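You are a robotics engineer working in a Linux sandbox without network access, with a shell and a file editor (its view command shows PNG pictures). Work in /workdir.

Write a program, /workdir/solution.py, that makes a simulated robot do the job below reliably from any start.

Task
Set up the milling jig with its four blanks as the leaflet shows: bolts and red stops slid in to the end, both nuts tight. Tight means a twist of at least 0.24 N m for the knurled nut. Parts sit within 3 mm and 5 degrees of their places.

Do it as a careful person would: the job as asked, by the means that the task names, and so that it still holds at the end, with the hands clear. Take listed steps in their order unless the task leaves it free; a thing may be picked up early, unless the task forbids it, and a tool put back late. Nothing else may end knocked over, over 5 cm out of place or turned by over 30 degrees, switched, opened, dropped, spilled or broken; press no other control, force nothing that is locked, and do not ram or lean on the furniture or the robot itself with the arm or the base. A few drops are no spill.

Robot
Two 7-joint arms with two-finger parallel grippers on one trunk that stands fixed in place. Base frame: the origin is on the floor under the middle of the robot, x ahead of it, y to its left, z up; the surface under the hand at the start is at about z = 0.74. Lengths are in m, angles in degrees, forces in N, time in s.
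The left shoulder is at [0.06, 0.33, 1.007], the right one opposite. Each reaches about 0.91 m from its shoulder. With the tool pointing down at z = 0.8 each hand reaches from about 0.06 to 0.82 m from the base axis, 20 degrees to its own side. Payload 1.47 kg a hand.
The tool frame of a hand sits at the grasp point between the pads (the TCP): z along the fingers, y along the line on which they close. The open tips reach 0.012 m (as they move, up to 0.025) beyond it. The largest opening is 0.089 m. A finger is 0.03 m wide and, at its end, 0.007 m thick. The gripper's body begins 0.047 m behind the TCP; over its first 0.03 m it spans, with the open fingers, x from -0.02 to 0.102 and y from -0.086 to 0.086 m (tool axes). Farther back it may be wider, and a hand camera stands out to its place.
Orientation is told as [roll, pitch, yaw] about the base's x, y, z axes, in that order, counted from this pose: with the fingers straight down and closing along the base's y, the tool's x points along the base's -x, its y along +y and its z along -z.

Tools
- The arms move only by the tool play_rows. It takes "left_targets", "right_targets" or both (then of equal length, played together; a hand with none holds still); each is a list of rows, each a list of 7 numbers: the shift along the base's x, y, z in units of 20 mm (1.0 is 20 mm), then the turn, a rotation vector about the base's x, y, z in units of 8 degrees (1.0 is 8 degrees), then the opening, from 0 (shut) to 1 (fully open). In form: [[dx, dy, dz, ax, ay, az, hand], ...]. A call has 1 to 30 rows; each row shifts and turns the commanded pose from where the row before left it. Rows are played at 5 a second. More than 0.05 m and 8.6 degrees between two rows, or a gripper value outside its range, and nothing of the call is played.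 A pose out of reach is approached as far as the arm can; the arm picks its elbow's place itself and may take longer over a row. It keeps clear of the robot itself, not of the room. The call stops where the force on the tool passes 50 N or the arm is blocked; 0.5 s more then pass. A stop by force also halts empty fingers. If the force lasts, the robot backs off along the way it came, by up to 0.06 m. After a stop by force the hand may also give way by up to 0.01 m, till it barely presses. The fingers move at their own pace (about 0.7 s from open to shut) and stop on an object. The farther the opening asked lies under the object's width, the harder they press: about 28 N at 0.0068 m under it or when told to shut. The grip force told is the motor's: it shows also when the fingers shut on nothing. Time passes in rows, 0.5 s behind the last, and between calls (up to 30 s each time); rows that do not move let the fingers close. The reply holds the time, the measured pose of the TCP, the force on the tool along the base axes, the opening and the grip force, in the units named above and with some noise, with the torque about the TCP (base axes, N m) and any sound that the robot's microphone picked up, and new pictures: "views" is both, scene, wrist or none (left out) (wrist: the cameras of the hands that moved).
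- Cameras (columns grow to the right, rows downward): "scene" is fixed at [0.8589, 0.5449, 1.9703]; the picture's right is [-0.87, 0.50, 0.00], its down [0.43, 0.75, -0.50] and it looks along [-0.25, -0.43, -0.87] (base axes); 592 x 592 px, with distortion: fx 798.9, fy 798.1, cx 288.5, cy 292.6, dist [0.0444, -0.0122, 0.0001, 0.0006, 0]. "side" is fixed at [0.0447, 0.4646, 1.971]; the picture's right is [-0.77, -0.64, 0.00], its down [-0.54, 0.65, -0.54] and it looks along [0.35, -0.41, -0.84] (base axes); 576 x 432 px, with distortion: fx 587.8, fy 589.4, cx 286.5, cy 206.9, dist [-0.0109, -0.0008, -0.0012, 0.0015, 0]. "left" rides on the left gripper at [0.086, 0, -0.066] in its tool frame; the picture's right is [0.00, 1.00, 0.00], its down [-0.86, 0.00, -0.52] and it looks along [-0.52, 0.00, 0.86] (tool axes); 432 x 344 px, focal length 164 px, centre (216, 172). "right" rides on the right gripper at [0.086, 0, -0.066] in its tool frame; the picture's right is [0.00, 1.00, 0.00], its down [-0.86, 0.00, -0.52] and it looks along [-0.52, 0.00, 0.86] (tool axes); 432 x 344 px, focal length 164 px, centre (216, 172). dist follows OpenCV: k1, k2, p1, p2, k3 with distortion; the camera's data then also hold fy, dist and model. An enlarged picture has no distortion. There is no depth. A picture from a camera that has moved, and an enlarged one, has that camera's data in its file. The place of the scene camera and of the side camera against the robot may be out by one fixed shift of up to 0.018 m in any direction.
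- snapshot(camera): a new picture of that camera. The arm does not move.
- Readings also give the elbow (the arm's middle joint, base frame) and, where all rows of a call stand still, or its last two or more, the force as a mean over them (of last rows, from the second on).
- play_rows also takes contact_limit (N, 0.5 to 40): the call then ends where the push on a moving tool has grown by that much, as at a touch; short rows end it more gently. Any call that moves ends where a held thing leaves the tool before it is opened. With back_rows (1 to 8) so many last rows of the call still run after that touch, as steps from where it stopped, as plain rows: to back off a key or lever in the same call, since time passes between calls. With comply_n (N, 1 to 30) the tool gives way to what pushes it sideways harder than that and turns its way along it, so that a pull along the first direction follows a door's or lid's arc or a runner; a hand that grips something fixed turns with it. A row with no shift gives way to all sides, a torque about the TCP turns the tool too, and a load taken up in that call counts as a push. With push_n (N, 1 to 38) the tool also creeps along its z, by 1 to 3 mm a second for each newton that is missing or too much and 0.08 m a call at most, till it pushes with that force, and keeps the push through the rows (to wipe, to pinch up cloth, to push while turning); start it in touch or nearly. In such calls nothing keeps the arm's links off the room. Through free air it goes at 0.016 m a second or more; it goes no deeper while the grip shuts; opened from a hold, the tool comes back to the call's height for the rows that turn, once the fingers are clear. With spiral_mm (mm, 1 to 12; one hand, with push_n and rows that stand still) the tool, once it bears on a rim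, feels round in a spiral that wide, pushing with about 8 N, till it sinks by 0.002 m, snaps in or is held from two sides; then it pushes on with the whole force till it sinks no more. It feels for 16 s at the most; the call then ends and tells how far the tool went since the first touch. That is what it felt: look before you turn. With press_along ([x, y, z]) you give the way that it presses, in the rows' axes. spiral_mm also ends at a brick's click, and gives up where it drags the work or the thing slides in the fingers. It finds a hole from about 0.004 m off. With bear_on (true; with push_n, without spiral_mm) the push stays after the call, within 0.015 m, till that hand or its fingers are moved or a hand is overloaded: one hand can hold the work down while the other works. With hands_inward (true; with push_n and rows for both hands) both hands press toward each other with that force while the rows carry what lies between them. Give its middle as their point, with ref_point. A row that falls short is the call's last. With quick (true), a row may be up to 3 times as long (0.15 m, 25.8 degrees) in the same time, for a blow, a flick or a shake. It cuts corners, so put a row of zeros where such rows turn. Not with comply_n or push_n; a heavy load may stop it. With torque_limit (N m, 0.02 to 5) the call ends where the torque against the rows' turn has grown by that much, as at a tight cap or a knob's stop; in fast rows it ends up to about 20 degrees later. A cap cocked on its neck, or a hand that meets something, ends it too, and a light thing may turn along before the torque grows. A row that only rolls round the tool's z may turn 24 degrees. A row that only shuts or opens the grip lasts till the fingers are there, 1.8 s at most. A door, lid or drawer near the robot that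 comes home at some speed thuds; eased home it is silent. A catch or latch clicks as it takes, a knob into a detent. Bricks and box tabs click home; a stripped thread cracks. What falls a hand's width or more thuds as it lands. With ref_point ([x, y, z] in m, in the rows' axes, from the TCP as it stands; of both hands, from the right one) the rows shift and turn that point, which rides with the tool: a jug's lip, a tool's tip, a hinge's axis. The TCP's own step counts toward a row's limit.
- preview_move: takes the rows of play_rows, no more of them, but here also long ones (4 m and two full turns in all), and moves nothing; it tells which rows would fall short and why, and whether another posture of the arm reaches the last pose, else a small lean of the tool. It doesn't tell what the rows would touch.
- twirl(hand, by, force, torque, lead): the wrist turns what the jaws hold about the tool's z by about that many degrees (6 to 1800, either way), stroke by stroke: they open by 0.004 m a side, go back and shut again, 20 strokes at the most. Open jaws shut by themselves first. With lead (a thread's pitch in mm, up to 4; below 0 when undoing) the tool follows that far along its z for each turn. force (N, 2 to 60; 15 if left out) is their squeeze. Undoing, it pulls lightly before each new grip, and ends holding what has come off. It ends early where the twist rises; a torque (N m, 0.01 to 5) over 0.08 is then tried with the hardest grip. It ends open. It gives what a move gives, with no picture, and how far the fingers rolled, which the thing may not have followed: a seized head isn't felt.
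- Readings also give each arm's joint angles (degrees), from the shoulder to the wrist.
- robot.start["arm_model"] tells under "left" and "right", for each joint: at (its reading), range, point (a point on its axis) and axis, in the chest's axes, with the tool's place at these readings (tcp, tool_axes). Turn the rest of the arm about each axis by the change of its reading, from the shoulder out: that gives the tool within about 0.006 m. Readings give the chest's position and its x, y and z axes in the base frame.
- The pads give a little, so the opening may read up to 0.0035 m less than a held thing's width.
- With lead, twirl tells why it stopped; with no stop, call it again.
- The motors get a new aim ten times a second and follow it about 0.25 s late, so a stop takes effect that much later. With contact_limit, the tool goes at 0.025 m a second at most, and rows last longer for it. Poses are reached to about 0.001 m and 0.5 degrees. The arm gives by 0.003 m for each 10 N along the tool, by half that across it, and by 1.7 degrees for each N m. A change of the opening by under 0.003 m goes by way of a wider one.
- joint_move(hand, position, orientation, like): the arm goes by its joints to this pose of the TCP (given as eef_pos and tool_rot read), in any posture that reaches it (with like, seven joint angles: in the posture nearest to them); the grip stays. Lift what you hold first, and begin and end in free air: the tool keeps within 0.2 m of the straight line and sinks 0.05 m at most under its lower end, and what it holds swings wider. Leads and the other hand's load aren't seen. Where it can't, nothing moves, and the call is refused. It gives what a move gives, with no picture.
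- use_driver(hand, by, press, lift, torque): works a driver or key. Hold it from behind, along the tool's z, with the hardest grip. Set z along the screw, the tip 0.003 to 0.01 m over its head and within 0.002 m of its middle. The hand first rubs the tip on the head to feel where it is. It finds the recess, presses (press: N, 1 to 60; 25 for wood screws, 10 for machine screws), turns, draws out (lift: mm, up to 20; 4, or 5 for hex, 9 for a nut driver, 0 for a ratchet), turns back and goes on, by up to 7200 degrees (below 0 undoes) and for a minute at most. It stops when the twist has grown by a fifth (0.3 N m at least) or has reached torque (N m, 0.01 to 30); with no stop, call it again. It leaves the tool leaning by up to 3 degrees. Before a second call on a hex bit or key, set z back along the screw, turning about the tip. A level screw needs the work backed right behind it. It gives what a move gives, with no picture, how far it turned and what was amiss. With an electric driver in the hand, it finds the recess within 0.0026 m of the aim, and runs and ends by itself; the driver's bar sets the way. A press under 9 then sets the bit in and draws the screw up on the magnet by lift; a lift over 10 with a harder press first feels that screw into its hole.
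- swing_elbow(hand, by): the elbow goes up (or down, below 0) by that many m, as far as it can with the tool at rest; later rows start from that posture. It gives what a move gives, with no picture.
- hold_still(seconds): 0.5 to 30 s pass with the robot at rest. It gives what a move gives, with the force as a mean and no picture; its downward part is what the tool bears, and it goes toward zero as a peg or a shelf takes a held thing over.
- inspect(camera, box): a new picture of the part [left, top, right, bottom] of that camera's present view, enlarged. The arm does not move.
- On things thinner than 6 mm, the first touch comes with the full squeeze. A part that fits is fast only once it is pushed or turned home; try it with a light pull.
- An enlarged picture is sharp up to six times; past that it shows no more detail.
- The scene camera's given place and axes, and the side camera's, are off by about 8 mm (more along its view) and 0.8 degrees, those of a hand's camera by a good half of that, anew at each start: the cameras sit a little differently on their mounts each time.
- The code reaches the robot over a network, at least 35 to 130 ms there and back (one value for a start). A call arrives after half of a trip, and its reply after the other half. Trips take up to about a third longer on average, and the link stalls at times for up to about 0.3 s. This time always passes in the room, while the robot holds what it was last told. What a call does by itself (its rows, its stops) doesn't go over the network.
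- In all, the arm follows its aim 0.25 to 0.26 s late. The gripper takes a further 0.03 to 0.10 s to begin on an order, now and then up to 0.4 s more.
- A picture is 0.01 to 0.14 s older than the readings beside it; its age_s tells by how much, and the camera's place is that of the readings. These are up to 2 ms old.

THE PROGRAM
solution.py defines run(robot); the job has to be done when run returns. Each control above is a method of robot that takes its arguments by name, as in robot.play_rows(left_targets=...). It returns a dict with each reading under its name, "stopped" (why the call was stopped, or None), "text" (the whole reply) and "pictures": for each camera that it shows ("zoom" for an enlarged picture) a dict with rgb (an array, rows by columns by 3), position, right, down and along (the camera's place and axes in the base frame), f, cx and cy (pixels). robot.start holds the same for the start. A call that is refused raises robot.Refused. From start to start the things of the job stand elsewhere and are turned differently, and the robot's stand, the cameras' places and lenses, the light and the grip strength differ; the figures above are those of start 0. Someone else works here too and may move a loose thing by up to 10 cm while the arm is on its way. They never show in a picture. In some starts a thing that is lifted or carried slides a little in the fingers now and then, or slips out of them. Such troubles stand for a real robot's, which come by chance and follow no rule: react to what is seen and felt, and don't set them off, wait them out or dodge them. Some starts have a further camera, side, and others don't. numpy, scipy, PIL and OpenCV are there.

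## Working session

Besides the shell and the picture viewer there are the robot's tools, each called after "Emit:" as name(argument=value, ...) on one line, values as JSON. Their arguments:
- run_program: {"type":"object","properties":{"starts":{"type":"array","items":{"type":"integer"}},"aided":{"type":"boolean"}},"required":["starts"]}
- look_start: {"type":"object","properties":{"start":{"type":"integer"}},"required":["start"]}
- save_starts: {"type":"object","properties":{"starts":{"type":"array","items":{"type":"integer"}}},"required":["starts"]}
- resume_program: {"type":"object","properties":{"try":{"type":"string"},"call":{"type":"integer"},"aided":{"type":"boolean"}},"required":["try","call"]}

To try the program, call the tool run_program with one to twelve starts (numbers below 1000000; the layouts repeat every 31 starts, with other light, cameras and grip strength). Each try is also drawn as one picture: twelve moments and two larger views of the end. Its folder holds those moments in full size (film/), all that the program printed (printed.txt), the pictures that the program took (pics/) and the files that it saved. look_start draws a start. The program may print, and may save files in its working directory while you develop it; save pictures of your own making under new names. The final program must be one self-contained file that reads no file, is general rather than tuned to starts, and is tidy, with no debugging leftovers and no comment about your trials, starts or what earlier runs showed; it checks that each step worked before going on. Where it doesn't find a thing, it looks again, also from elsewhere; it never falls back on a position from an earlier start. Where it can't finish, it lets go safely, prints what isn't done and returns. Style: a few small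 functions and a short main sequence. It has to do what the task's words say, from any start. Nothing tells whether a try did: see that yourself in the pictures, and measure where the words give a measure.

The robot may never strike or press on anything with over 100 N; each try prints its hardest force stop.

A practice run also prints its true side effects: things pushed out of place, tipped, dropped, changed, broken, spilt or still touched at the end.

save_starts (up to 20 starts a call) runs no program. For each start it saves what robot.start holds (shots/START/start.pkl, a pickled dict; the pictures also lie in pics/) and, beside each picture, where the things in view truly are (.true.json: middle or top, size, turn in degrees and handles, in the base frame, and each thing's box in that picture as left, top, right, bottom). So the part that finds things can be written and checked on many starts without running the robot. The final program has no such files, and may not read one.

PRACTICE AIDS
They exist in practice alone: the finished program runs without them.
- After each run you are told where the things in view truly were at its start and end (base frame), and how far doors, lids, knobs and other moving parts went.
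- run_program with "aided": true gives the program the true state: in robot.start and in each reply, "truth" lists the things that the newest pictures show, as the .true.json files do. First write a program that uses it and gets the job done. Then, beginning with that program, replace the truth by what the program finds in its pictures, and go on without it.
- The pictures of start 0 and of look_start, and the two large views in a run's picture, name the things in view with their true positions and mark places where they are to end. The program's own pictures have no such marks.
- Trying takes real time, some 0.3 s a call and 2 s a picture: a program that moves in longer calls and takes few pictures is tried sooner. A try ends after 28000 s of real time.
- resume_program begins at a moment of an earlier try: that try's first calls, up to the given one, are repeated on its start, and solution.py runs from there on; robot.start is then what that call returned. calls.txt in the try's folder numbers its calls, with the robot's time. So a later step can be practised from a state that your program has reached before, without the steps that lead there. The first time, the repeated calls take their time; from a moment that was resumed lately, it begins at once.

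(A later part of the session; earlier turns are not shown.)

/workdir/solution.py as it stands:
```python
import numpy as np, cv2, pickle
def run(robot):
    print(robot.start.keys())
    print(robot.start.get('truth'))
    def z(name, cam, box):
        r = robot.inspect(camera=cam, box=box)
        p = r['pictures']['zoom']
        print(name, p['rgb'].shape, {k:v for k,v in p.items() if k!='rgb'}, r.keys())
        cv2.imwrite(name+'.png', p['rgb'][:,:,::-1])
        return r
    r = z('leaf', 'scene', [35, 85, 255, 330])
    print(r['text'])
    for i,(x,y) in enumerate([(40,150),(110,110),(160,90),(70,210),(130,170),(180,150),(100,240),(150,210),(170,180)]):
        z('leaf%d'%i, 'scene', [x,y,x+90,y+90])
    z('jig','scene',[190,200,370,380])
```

```bash
cd /workdir; ls runs/003_start1 runs/003_start1/*/; cat runs/003_start1/calls.txt; head -c 2500 runs/003_start1/printed.txt; cd runs/003_start1; python3 -c "
import cv2,numpy as np,glob
ims=[cv2.imread(glob.glob(f'**/leaf{i}.png',recursive=True)[0]) for i in range(9)]
cv2.imwrite('/workdir/pics/m1.png',np.vstack([np.hstack(ims[0:3]),np.hstack(ims[3:6]),np.hstack(ims[6:9])]))
"
```

```text
runs/003_start1:
calls.txt
film
film.png
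jig.png
leaf.png
leaf0.png
leaf1.png
leaf2.png
leaf3.png
leaf4.png
leaf5.png
leaf6.png
leaf7.png
leaf8.png
pics
printed.txt
solution.py

runs/003_start1/film/:
00_0s.png
01_0s.png
02_0s.png
03_0s.png
04_0s.png
05_0s.png
06_1s.png
07_1s.png
08_1s.png
09_1s.png
10_1s.png
11_1s.png

runs/003_start1/pics/:
000_left.json
000_left.png
000_right.json
000_right.png
000_scene.json
000_scene.png
000_side.json
000_side.png
001_zoom.json
001_zoom.png
002_zoom.json
002_zoom.png
003_zoom.json
003_zoom.png
004_zoom.json
004_zoom.png
005_zoom.json
005_zoom.png
006_zoom.json
006_zoom.png
007_zoom.json
007_zoom.png
008_zoom.json
008_zoom.png
009_zoom.json
009_zoom.png
010_zoom.json
010_zoom.png
011_zoom.json
011_zoom.png
1 0.2 s inspect
2 0.3 s inspect
3 0.4 s inspect
4 0.5 s inspect
5 0.7 s inspect
6 0.8 s inspect
7 0.8 s inspect
8 1.0 s inspect
9 1.1 s inspect
10 1.2 s inspect
11 1.3 s inspect
dict_keys(['stopped', 'text', 'clock', 'left_eef_pos', 'left_tool_rot', 'left_ft_force', 'left_moment', 'left_opening', 'left_grip_force', 'left_joint angles', 'left_elbow', 'right_eef_pos', 'right_tool_rot', 'right_ft_force', 'right_moment', 'right_opening', 'right_grip_force', 'right_joint angles', 'right_elbow', 'chest position', 'chest axes', 'pictures', 'arm_model'])
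None
leaf (592, 592, 3) {'position': array([0.047 , 1.1065, 1.7738]), 'right': array([-0.8983, -0.4393,  0.    ]), 'down': array([-0.2861,  0.5851, -0.7588]), 'along': array([ 0.3333, -0.6817, -0.6513]), 'f': 1862.1, 'cx': 641.9, 'cy': 501.3, 'age_s': 0.113} dict_keys(['stopped', 'text', '2.42 times; it has an f, cx and cy of its own', 'pictures'])
2.42 times; it has an f, cx and cy of its own
leaf0 (592, 592, 3) {'position': array([0.047 , 1.1065, 1.7738]), 'right': array([-0.8983, -0.4393,  0.    ]), 'down': array([-0.2861,  0.5851, -0.7588]), 'along': array([ 0.3333, -0.6817, -0.6513]), 'f': 5067.0, 'cx': 1631.1, 'cy': 937.1, 'age_s': 0.123} dict_keys(['stopped', 'text', '6.58 times; it has an f, cx and cy of its own', 'pictures'])
leaf1 (592, 592, 3) {'position': array([0.047 , 1.1065, 1.7738]), 'right': array([-0.8983, -0.4393,  0.    ]), 'down': array([-0.2861,  0.5851, -0.7588]), 'along': array([ 0.3333, -0.6817, -0.6513]), 'f': 5071.7, 'cx': 1173.6, 'cy': 1201.2, 'age_s': 0.112} dict_keys(['stopped', 'text', '6.59 times; it has an f, cx and cy of its own', 'pictures'])
leaf2 (592, 592, 3) {'position': array([0.047 , 1.1065, 1.7738]), 'right': array([-0.8983, -0.4393,  0.    ]), 'down': array([-0.2861,  0.5851, -0.7588]), 'along': array([ 0.3333, -0.6817, -0.6513]), 'f': 5071.7, 'cx': 845.4, 'cy': 1333.1, 'age_s': 0.122} dict_keys(['stopped', 'text', '6.59 times; it has an f, cx and cy of its own', 'pictures'])
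leaf3 (592, 592, 3) {'position': array([0.047 , 1.1065, 1.7738]), 'right': array([-0.8983, -0.4393,  0.    ]), 'down': array([-0.2861,  0.5851, -0.7588]), 'along': array([ 0.3333, -0.6817, -0.6513]), 'f': 5062.4, 'cx': 1434.8, 'cy': 543.2, 'age_s': 0.131} dict_keys(['stopped', 'text', '6.58 times; it has an f, cx and cy of its own', 'pictures'])
leaf4 (592, 592, 3) {'position': array([0.047 , 1.1065, 1.7738]), 'right': array([-0.8983, -0.4393,  0.    ]), 'down': array([-0.2861,  0.5851, -0.7588]), 'along': array([ 0.3333, -0.6817, -0.6513]), 'f': 5057.7, 'cx': 1041.1, 'cy': 805.8, 'age_s': 0.131} dict_keys(['stopped', 'text', '6.57 times; it has an f, cx and cy of its own', 
```

View /workdir/pics/m1.png

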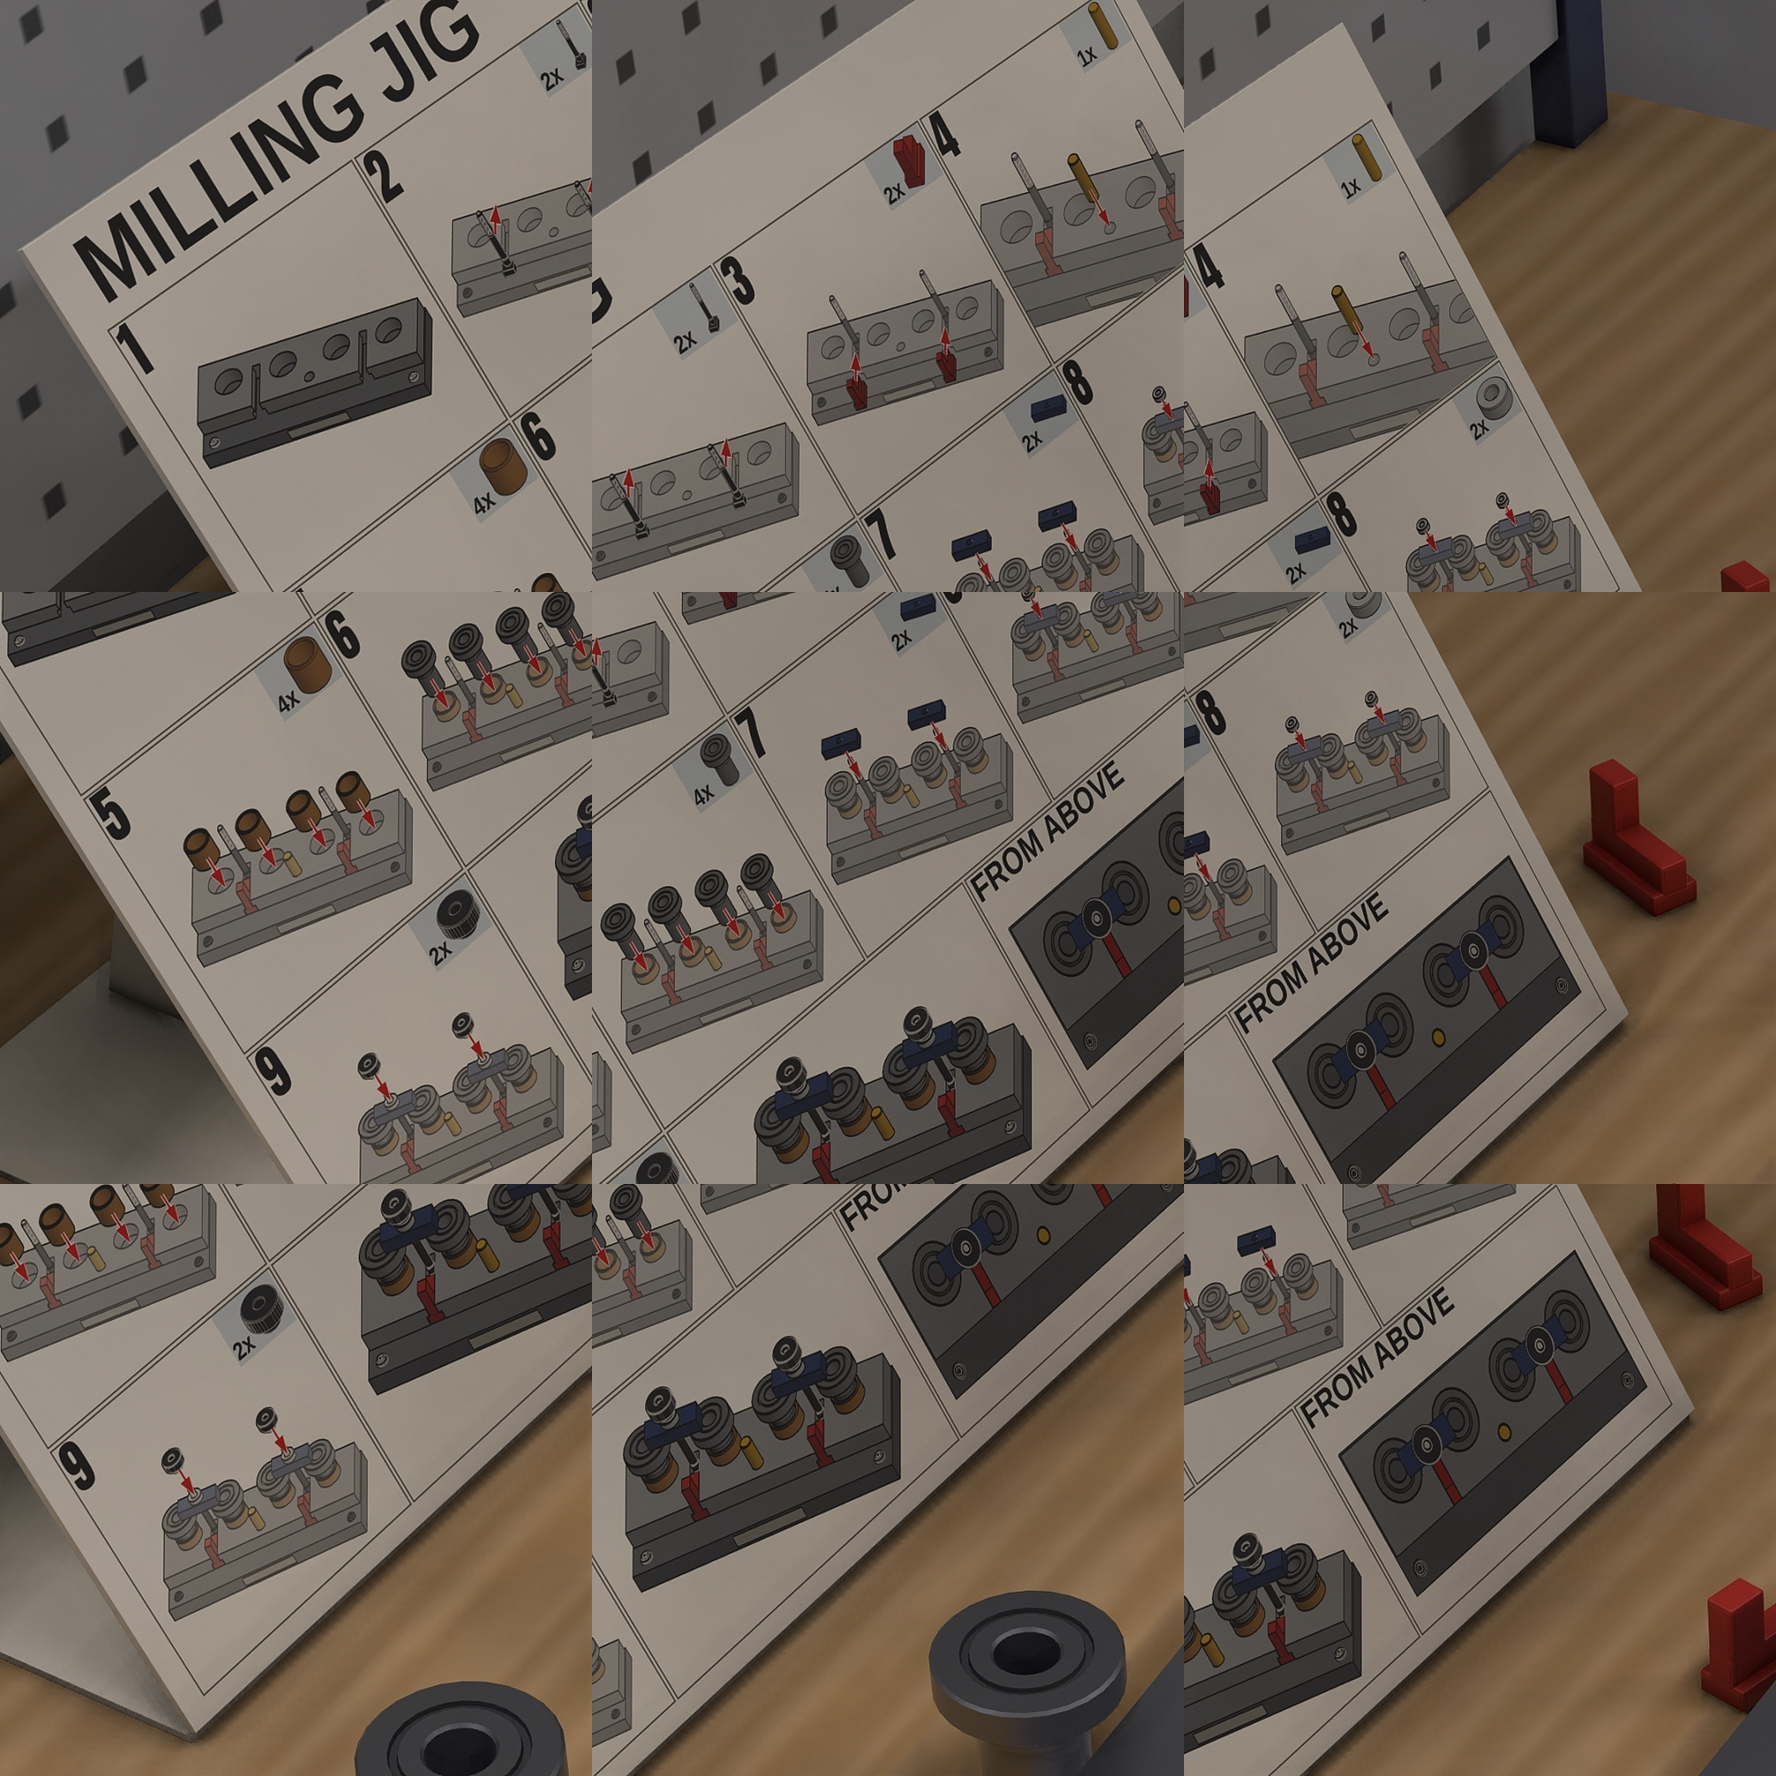

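View /workdir/runs/003_start1/film.png

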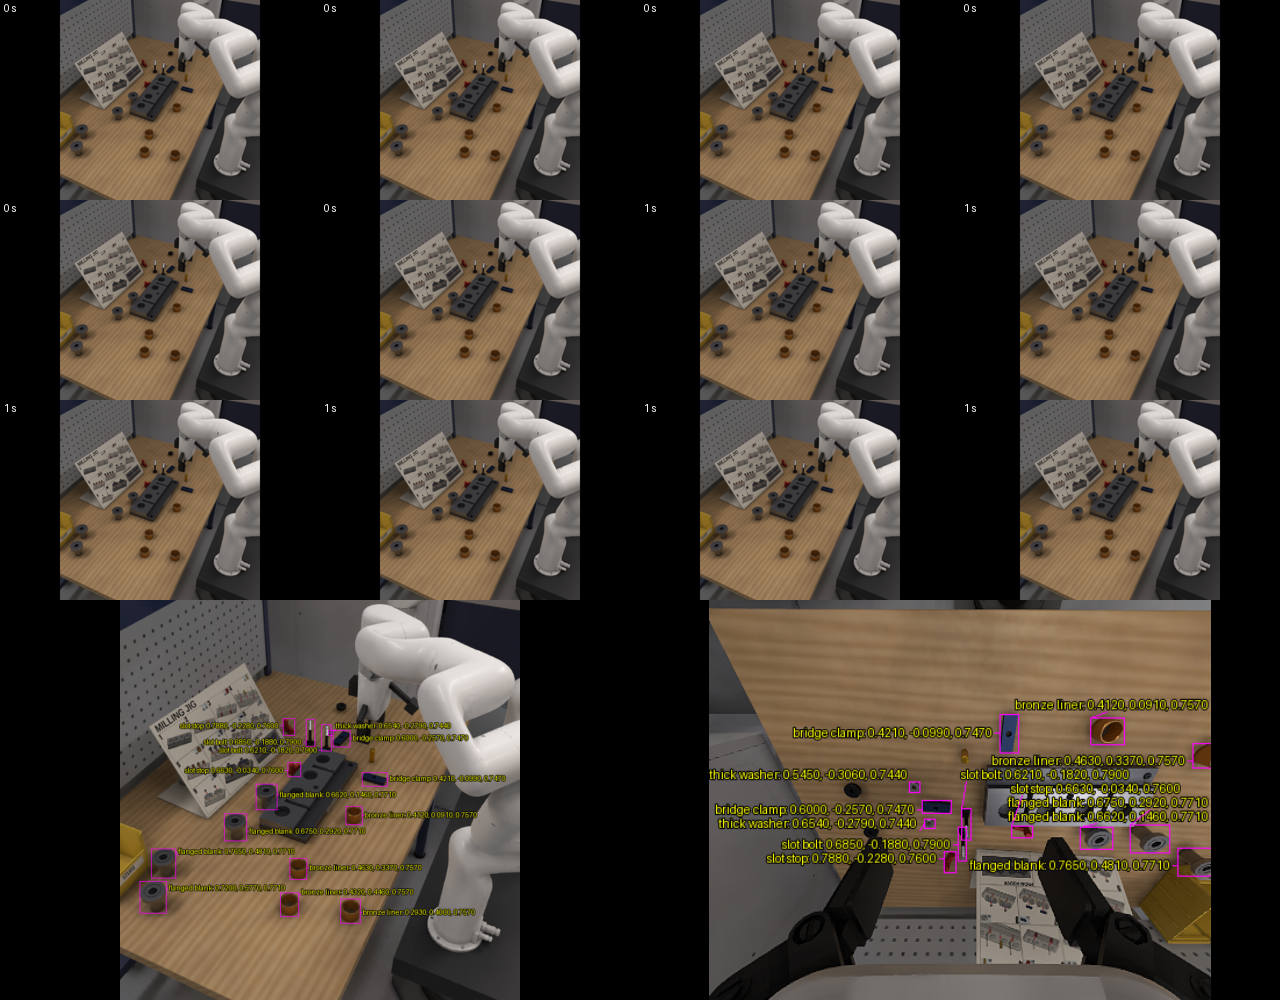

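View /workdir/runs/003_start1/jig.png

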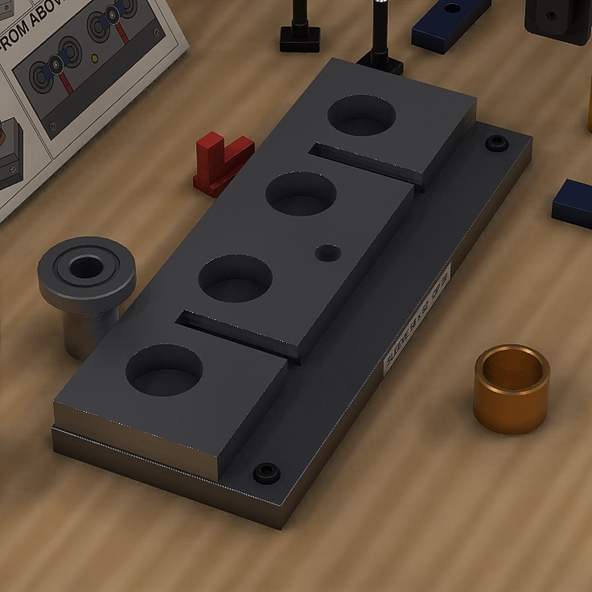

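```bash
mkdir -p /workdir/dev; cd /workdir; cat > dev/base.py <<'EOF'
import numpy as np, cv2, pickle, time
from scipy.spatial.transform import Rotation as Rot
R0=np.diag([-1.,1,-1])
def rot(rpy): return Rot.from_euler('xyz',rpy,degrees=True).as_matrix()@R0
class Bot:
    def __init__(s,robot):
        s.r=robot; s.last=robot.start; s.shots={}
        s.op={h:min(1,robot.start[h+'_opening']/0.089) for h in('left','right')}
    def pose(s,h): return np.array(s.last[h+'_eef_pos']),rot(s.last[h+'_tool_rot'])
    def show(s,h,tag=''):
        r=s.last
        print(tag,h,r['clock'],r[h+'_eef_pos'],r[h+'_tool_rot'],r[h+'_ft_force'],r[h+'_moment'],r[h+'_opening'],r[h+'_grip_force'],r[h+'_joint angles'],r['stopped'])
    def rows(s,h,rows,**k):
        s.last=s.r.play_rows(**{h+'_targets':rows},**k); return s.last
    def go(s,h,p=None,rpy=None,op=None,step=0.04,hold=0,**k):
        p0,Ra=s.pose(h)
        d=np.zeros(3) if p is None else np.array(p)-p0
        w=np.zeros(3) if rpy is None else Rot.from_matrix(rot(rpy)@Ra.T).as_rotvec(degrees=True)
        if op is not None: s.op[h]=op
        n=int(max(1,np.ceil(np.linalg.norm(d)/step),np.ceil(np.linalg.norm(w)/8)))
        rows=[[*map(float,d/n/.02),*map(float,w/n/8),s.op[h]]]*n+[[0]*6+[s.op[h]]]*hold
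        for i in range(0,len(rows),30):
            s.rows(h,rows[i:i+30],**k)
            if s.last['stopped']: break
        return s.last
    def pic(s,name,cam,box=None):
        r=s.r.snapshot(camera=cam) if box is None else s.r.inspect(camera=cam,box=[int(b) for b in box])
        p=list(r['pictures'].values())[0]
        s.shots[name]=dict(p,cam=cam,read={k:v for k,v in s.last.items() if k not in('pictures','text','arm_model')})
        cv2.imwrite(name+'.png',p['rgb'][:,:,::-1]); return p
    def save(s): pickle.dump(s.shots,open('shots.pkl','wb'))
EOF
cat dev/base.py - > solution.py <<'EOF'
def run(robot):
    b=Bot(robot); t=time.time()
    b.go('left',[0.35,0.45,1.05]); b.show('left'); print(b.last['text'])
    b.go('right',[0.56,0.10,0.95]); b.show('right')
    b.go('right',[0.56,0.10,0.95]); b.show('right')
    print('t',time.time()-t)
    p=b.pic('a0','right')
    p=b.pic('a1','right',[108,86,324,258]); print(p['rgb'].shape,p['f'],p['cx'],p['cy'])
    p=b.pic('a2','right',[108,86,208,186]); print(p['rgb'].shape,p['f'],p['cx'],p['cy'])
    p=b.pic('a3','right',[0,86,432,186]); print(p['rgb'].shape,p['f'],p['cx'],p['cy'])
    p=b.pic('a4','right',[0,0,432,344]); print(p['rgb'].shape,p['f'],p['cx'],p['cy'])
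    print('t',time.time()-t)
    b.go('right',[0.66,0.08,1.0],[0,-25,0]); b.show('right')
    b.pic('l0','right')
    for i,(x,y) in enumerate([(100,100),(200,100),(100,180),(200,180),(100,260),(200,260)]):
        b.pic('l%d'%(i+1),'right',[x,y,x+105,y+84])
    b.go('right',[0.54,0.10,0.88],[0,0,0]); b.show('right')
    b.pic('j0','right')
    for i,(x,y) in enumerate([(30,110),(150,110),(270,110),(30,190),(150,190),(270,190)]):
        b.pic('j%d'%(i+1),'right',[x,y,x+130,y+104])
    for o in (1,.75,.5,.25,0):
        b.go('right',op=o,hold=2); b.show('right'); b.pic('f%d'%(o*100),'right',[108,170,324,342])
    print('t',time.time()-t)
    b.save()
EOF
```

```text
(no output)
```

Emit:
run_program(starts=[1])

```text
start 1: the program ran to its end; ended at 17 s after 34 calls; force stops 0; side effects: none; picture: runs/004_start1/film.png
truly, at the start (base frame, m): bronze liner middle [0.293, 0.4, 0.757], turned 17.0 degrees; flanged blank middle [0.662, 0.146, 0.771], turned -23.0 degrees; bronze liner middle [0.432, 0.446, 0.757], turned -71.0 degrees; flanged blank middle [0.72, 0.577, 0.771], turned 94.0 degrees; bronze liner middle [0.412, 0.091, 0.757], turned 123.0 degrees; flanged blank middle [0.765, 0.481, 0.771], turned -164.0 degrees; bronze liner middle [0.463, 0.337, 0.757], turned 46.0 degrees; flanged blank middle [0.675, 0.292, 0.771], turned -59.0 degrees; slot bolt middle [0.685, -0.188, 0.79], turned -66.0 degrees; slot stop middle [0.663, -0.034, 0.76], turned 164.0 degrees; bridge clamp middle [0.421, -0.099, 0.747], turned -180.0 degrees; thick washer middle [0.654, -0.279, 0.744], turned -142.0 degrees; slot bolt middle [0.621, -0.182, 0.79], turned -99.0 degrees; slot stop middle [0.788, -0.228, 0.76], turned 63.0 degrees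; bridge clamp middle [0.6, -0.257, 0.747], turned 85.0 degrees; thick washer middle [0.545, -0.306, 0.744], turned 159.0 degrees
truly, at the end (base frame, m): bronze liner middle [0.293, 0.4, 0.757], turned 17.0 degrees; flanged blank middle [0.662, 0.146, 0.771], turned -23.0 degrees; bronze liner middle [0.432, 0.446, 0.757], turned -71.0 degrees; flanged blank middle [0.72, 0.577, 0.771], turned 94.0 degrees; bronze liner middle [0.412, 0.091, 0.757], turned 123.0 degrees; flanged blank middle [0.765, 0.481, 0.771], turned -164.0 degrees; bronze liner middle [0.463, 0.337, 0.757], turned 46.0 degrees; flanged blank middle [0.675, 0.292, 0.771], turned -59.0 degrees; slot bolt middle [0.685, -0.188, 0.79], turned -66.0 degrees; slot stop middle [0.663, -0.034, 0.76], turned 164.0 degrees; bridge clamp middle [0.421, -0.099, 0.747], turned -180.0 degrees; thick washer middle [0.654, -0.279, 0.744], turned -142.0 degrees; slot bolt middle [0.621, -0.182, 0.79], turned -99.0 degrees; slot stop middle [0.788, -0.228, 0.76], turned 63.0 degrees; bridge clamp middle [0.6, -0.257, 0.747], turned 85.0 degrees; thick washer middle [0.545, -0.306, 0.744], turned 159.0 degrees
 left 2.5 [0.3492, 0.4488, 1.0504] [-0.2, 0.0, 0.0] [-0.1, -0.6, -0.1] [0.03, -0.02, -0.02] 0.0888 0.0 [46.1, -53.9, -43.6, 130.2, -33.8, 93.7, -165.7] None
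clock: 2.5
left_eef_pos: [0.3492, 0.4488, 1.0504]
left_tool_rot: [-0.2, 0.0, 0.0]
left_ft_force: [-0.1, -0.6, -0.1]
left_moment: [0.03, -0.02, -0.02]
left_opening: 0.0888
left_grip_force: 0.0
left_joint angles: [46.1, -53.9, -43.6, 130.2, -33.8, 93.7, -165.7]
left_elbow: [-0.0602, 0.5082, 1.21]
right_eef_pos: [0.4205, -0.1937, 1.0816]
right_tool_rot: [0.0, 0.0, 0.0]
right_ft_force: [1.0, 0.3, -0.2]
right_moment: [0.0, 0.03, -0.01]
right_opening: 0.0888
right_grip_force: 0.1
right_joint angles: [81.4, -29.5, -46.4, 115.6, -21.0, 86.0, -139.5]
right_elbow: [0.0814, -0.4458, 1.2786]
left joints allow a turn about the tool's z of: [60.0, -360.0]
chest position: [0.0, -0.0, 1.0071]
chest axes: [[1.0, 0.0, 0.0], [0.0, 1.0, 0.0001], [0.0, -0.0001, 1.0]]
 right 4.9 [0.5604, 0.0988, 0.9512] [-0.2, 0.0, 0.0] [0.7, -0.3, -0.9] [0.01, 0.06, 0.0] 0.0888 0.1 [63.7, 48.2, -43.8, 59.3, 31.2, 83.1, -153.1] None
 right 5.6 [0.5602, 0.1008, 0.9497] [0.0, 0.0, 0.0] [-0.2, 0.3, -0.8] [-0.01, 0.02, 0.0] 0.0888 0.0 [63.8, 48.2, -43.7, 59.5, 31.3, 82.7, -153.1] None
t 3.468276023864746
(344, 432, 3) 327.0 216.0 172.0
(344, 432, 3) 562.4 415.5 295.8
(344, 432, 3) 163.5 216.0 172.0
(344, 432, 3) 163.5 216.0 172.0
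t 7.839233875274658
 right 7.6 [0.6596, 0.0792, 0.9999] [-0.1, -24.9, 0.1] [0.4, 0.1, -0.6] [-0.01, 0.04, 0.0] 0.0888 0.0 [68.4, 47.9, -52.6, 65.7, 26.1, 59.2, -155.1] None
 right 9.6 [0.5393, 0.1007, 0.8816] [0.1, -0.1, 0.1] [-0.6, 0.2, -0.5] [-0.01, 0.01, 0.0] 0.0888 0.0 [70.8, 47.4, -44.9, 74.6, 33.3, 70.9, -155.3] None
 right 11.3 [0.5395, 0.0999, 0.8801] [0.0, 0.0, 0.1] [-0.5, 0.0, 0.1] [-0.01, -0.02, 0.0] 0.0888 0.0 [70.6, 47.5, -44.8, 74.7, 33.3, 70.9, -155.4] None
 right 12.7 [0.5395, 0.0999, 0.8801] [0.0, 0.0, 0.1] [-0.6, 1.0, -0.3] [-0.02, -0.04, 0.0] 0.0668 0.1 [70.6, 47.5, -44.8, 74.7, 33.3, 70.9, -155.4] None
 right 14.1 [0.5395, 0.0999, 0.8801] [0.0, 0.0, 0.1] [-0.4, -0.2, 0.8] [0.06, 0.0, 0.01] 0.0447 0.0 [70.6, 47.5, -44.8, 74.7, 33.3, 70.9, -155.4] None
 right 15.6 [0.5395, 0.0999, 0.8801] [0.0, 0.0, 0.1] [-0.4, -0.3, -0.6] [-0.02, -0.01, 0.01] 0.0217 0.1 [70.6, 47.5, -44.8, 74.7, 33.3, 70.9, -155.4] None
 right 17.0 [0.5395, 0.0999, 0.8801] [0.0, 0.0, 0.1] [0.3, 0.9, 0.7] [-0.01, 0.03, -0.02] 0.0 22.9 [70.6, 47.5, -44.8, 74.7, 33.3, 70.9, -155.4] None
t 29.940815687179565
```

```bash
cd /workdir; cat > dev/mont.py <<'EOF'
import sys,cv2,numpy as np
def mont(files,cols,out,scale=1,gamma=1):
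    ims=[cv2.imread(f) if isinstance(f,str) else f for f in files]
    h=max(i.shape[0] for i in ims);w=max(i.shape[1] for i in ims)
    rows=-(-len(ims)//cols)
    M=np.zeros((rows*h,cols*w,3),np.uint8)
    for k,i in enumerate(ims):
        M[k//cols*h:k//cols*h+i.shape[0],k%cols*w:k%cols*w+i.shape[1]]=i
    if gamma!=1: M=(255*(M/255.)**gamma).astype(np.uint8)
    if scale!=1: M=cv2.resize(M,None,fx=scale,fy=scale,interpolation=cv2.INTER_AREA if scale<1 else cv2.INTER_CUBIC)
    cv2.imwrite(out,M)
if __name__=='__main__':
    mont(sys.argv[4:],int(sys.argv[1]),'/workdir/pics/m.png',float(sys.argv[2]),float(sys.argv[3]))
EOF
cd runs/004*; cat printed.txt; python3 /workdir/dev/mont.py 4 1 0.7 a?.png l?.png
```

```text
 left 2.5 [0.3492, 0.4488, 1.0504] [-0.2, 0.0, 0.0] [-0.1, -0.6, -0.1] [0.03, -0.02, -0.02] 0.0888 0.0 [46.1, -53.9, -43.6, 130.2, -33.8, 93.7, -165.7] None
clock: 2.5
left_eef_pos: [0.3492, 0.4488, 1.0504]
left_tool_rot: [-0.2, 0.0, 0.0]
left_ft_force: [-0.1, -0.6, -0.1]
left_moment: [0.03, -0.02, -0.02]
left_opening: 0.0888
left_grip_force: 0.0
left_joint angles: [46.1, -53.9, -43.6, 130.2, -33.8, 93.7, -165.7]
left_elbow: [-0.0602, 0.5082, 1.21]
right_eef_pos: [0.4205, -0.1937, 1.0816]
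right_tool_rot: [0.0, 0.0, 0.0]
right_ft_force: [1.0, 0.3, -0.2]
right_moment: [0.0, 0.03, -0.01]
right_opening: 0.0888
right_grip_force: 0.1
right_joint angles: [81.4, -29.5, -46.4, 115.6, -21.0, 86.0, -139.5]
right_elbow: [0.0814, -0.4458, 1.2786]
left joints allow a turn about the tool's z of: [60.0, -360.0]
chest position: [0.0, -0.0, 1.0071]
chest axes: [[1.0, 0.0, 0.0], [0.0, 1.0, 0.0001], [0.0, -0.0001, 1.0]]
 right 4.9 [0.5604, 0.0988, 0.9512] [-0.2, 0.0, 0.0] [0.7, -0.3, -0.9] [0.01, 0.06, 0.0] 0.0888 0.1 [63.7, 48.2, -43.8, 59.3, 31.2, 83.1, -153.1] None
 right 5.6 [0.5602, 0.1008, 0.9497] [0.0, 0.0, 0.0] [-0.2, 0.3, -0.8] [-0.01, 0.02, 0.0] 0.0888 0.0 [63.8, 48.2, -43.7, 59.5, 31.3, 82.7, -153.1] None
t 3.468276023864746
(344, 432, 3) 327.0 216.0 172.0
(344, 432, 3) 562.4 415.5 295.8
(344, 432, 3) 163.5 216.0 172.0
(344, 432, 3) 163.5 216.0 172.0
t 7.839233875274658
 right 7.6 [0.6596, 0.0792, 0.9999] [-0.1, -24.9, 0.1] [0.4, 0.1, -0.6] [-0.01, 0.04, 0.0] 0.0888 0.0 [68.4, 47.9, -52.6, 65.7, 26.1, 59.2, -155.1] None
 right 9.6 [0.5393, 0.1007, 0.8816] [0.1, -0.1, 0.1] [-0.6, 0.2, -0.5] [-0.01, 0.01, 0.0] 0.0888 0.0 [70.8, 47.4, -44.9, 74.6, 33.3, 70.9, -155.3] None
 right 11.3 [0.5395, 0.0999, 0.8801] [0.0, 0.0, 0.1] [-0.5, 0.0, 0.1] [-0.01, -0.02, 0.0] 0.0888 0.0 [70.6, 47.5, -44.8, 74.7, 33.3, 70.9, -155.4] None
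 right 12.7 [0.5395, 0.0999, 0.8801] [0.0, 0.0, 0.1] [-0.6, 1.0, -0.3] [-0.02, -0.04, 0.0] 0.0668 0.1 [70.6, 47.5, -44.8, 74.7, 33.3, 70.9, -155.4] None
 right 14.1 [0.5395, 0.0999, 0.8801] [0.0, 0.0, 0.1] [-0.4, -0.2, 0.8] [0.06, 0.0, 0.01] 0.0447 0.0 [70.6, 47.5, -44.8, 74.7, 33.3, 70.9, -155.4] None
 right 15.6 [0.5395, 0.0999, 0.8801] [0.0, 0.0, 0.1] [-0.4, -0.3, -0.6] [-0.02, -0.01, 0.01] 0.0217 0.1 [70.6, 47.5, -44.8, 74.7, 33.3, 70.9, -155.4] None
 right 17.0 [0.5395, 0.0999, 0.8801] [0.0, 0.0, 0.1] [0.3, 0.9, 0.7] [-0.01, 0.03, -0.02] 0.0 22.9 [70.6, 47.5, -44.8, 74.7, 33.3, 70.9, -155.4] None
t 29.940815687179565
```

View /workdir/pics/m.png

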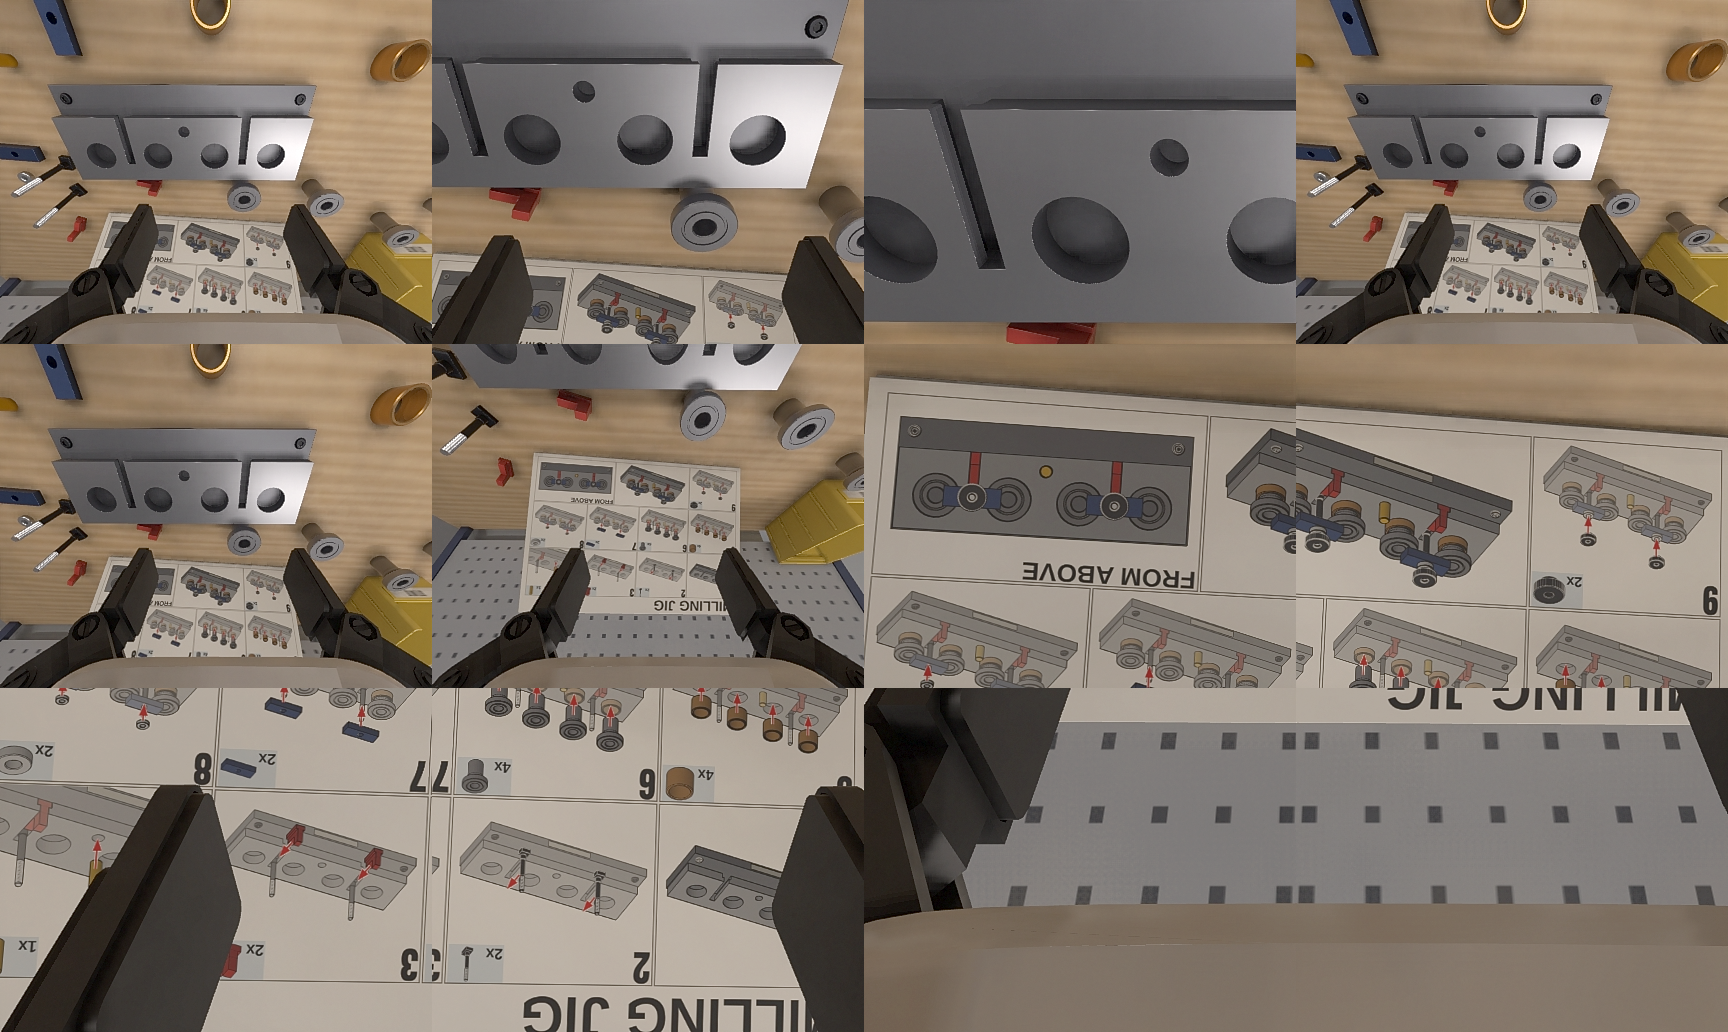

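```bash
cd /workdir/runs/004*; python3 /workdir/dev/mont.py 4 1 0.7 j?.png f100.png f75.png f50.png f25.png f0.png; python3 -c "
import cv2,numpy as np,sys
sys.path.insert(0,'/workdir/dev');from mont import mont
mont([cv2.imread(f'l{i}.png')[::-1,::-1] for i in (4,3,2,1)],2,'/workdir/pics/m2.png',2,0.7)
"
```

```text
(no output)
```

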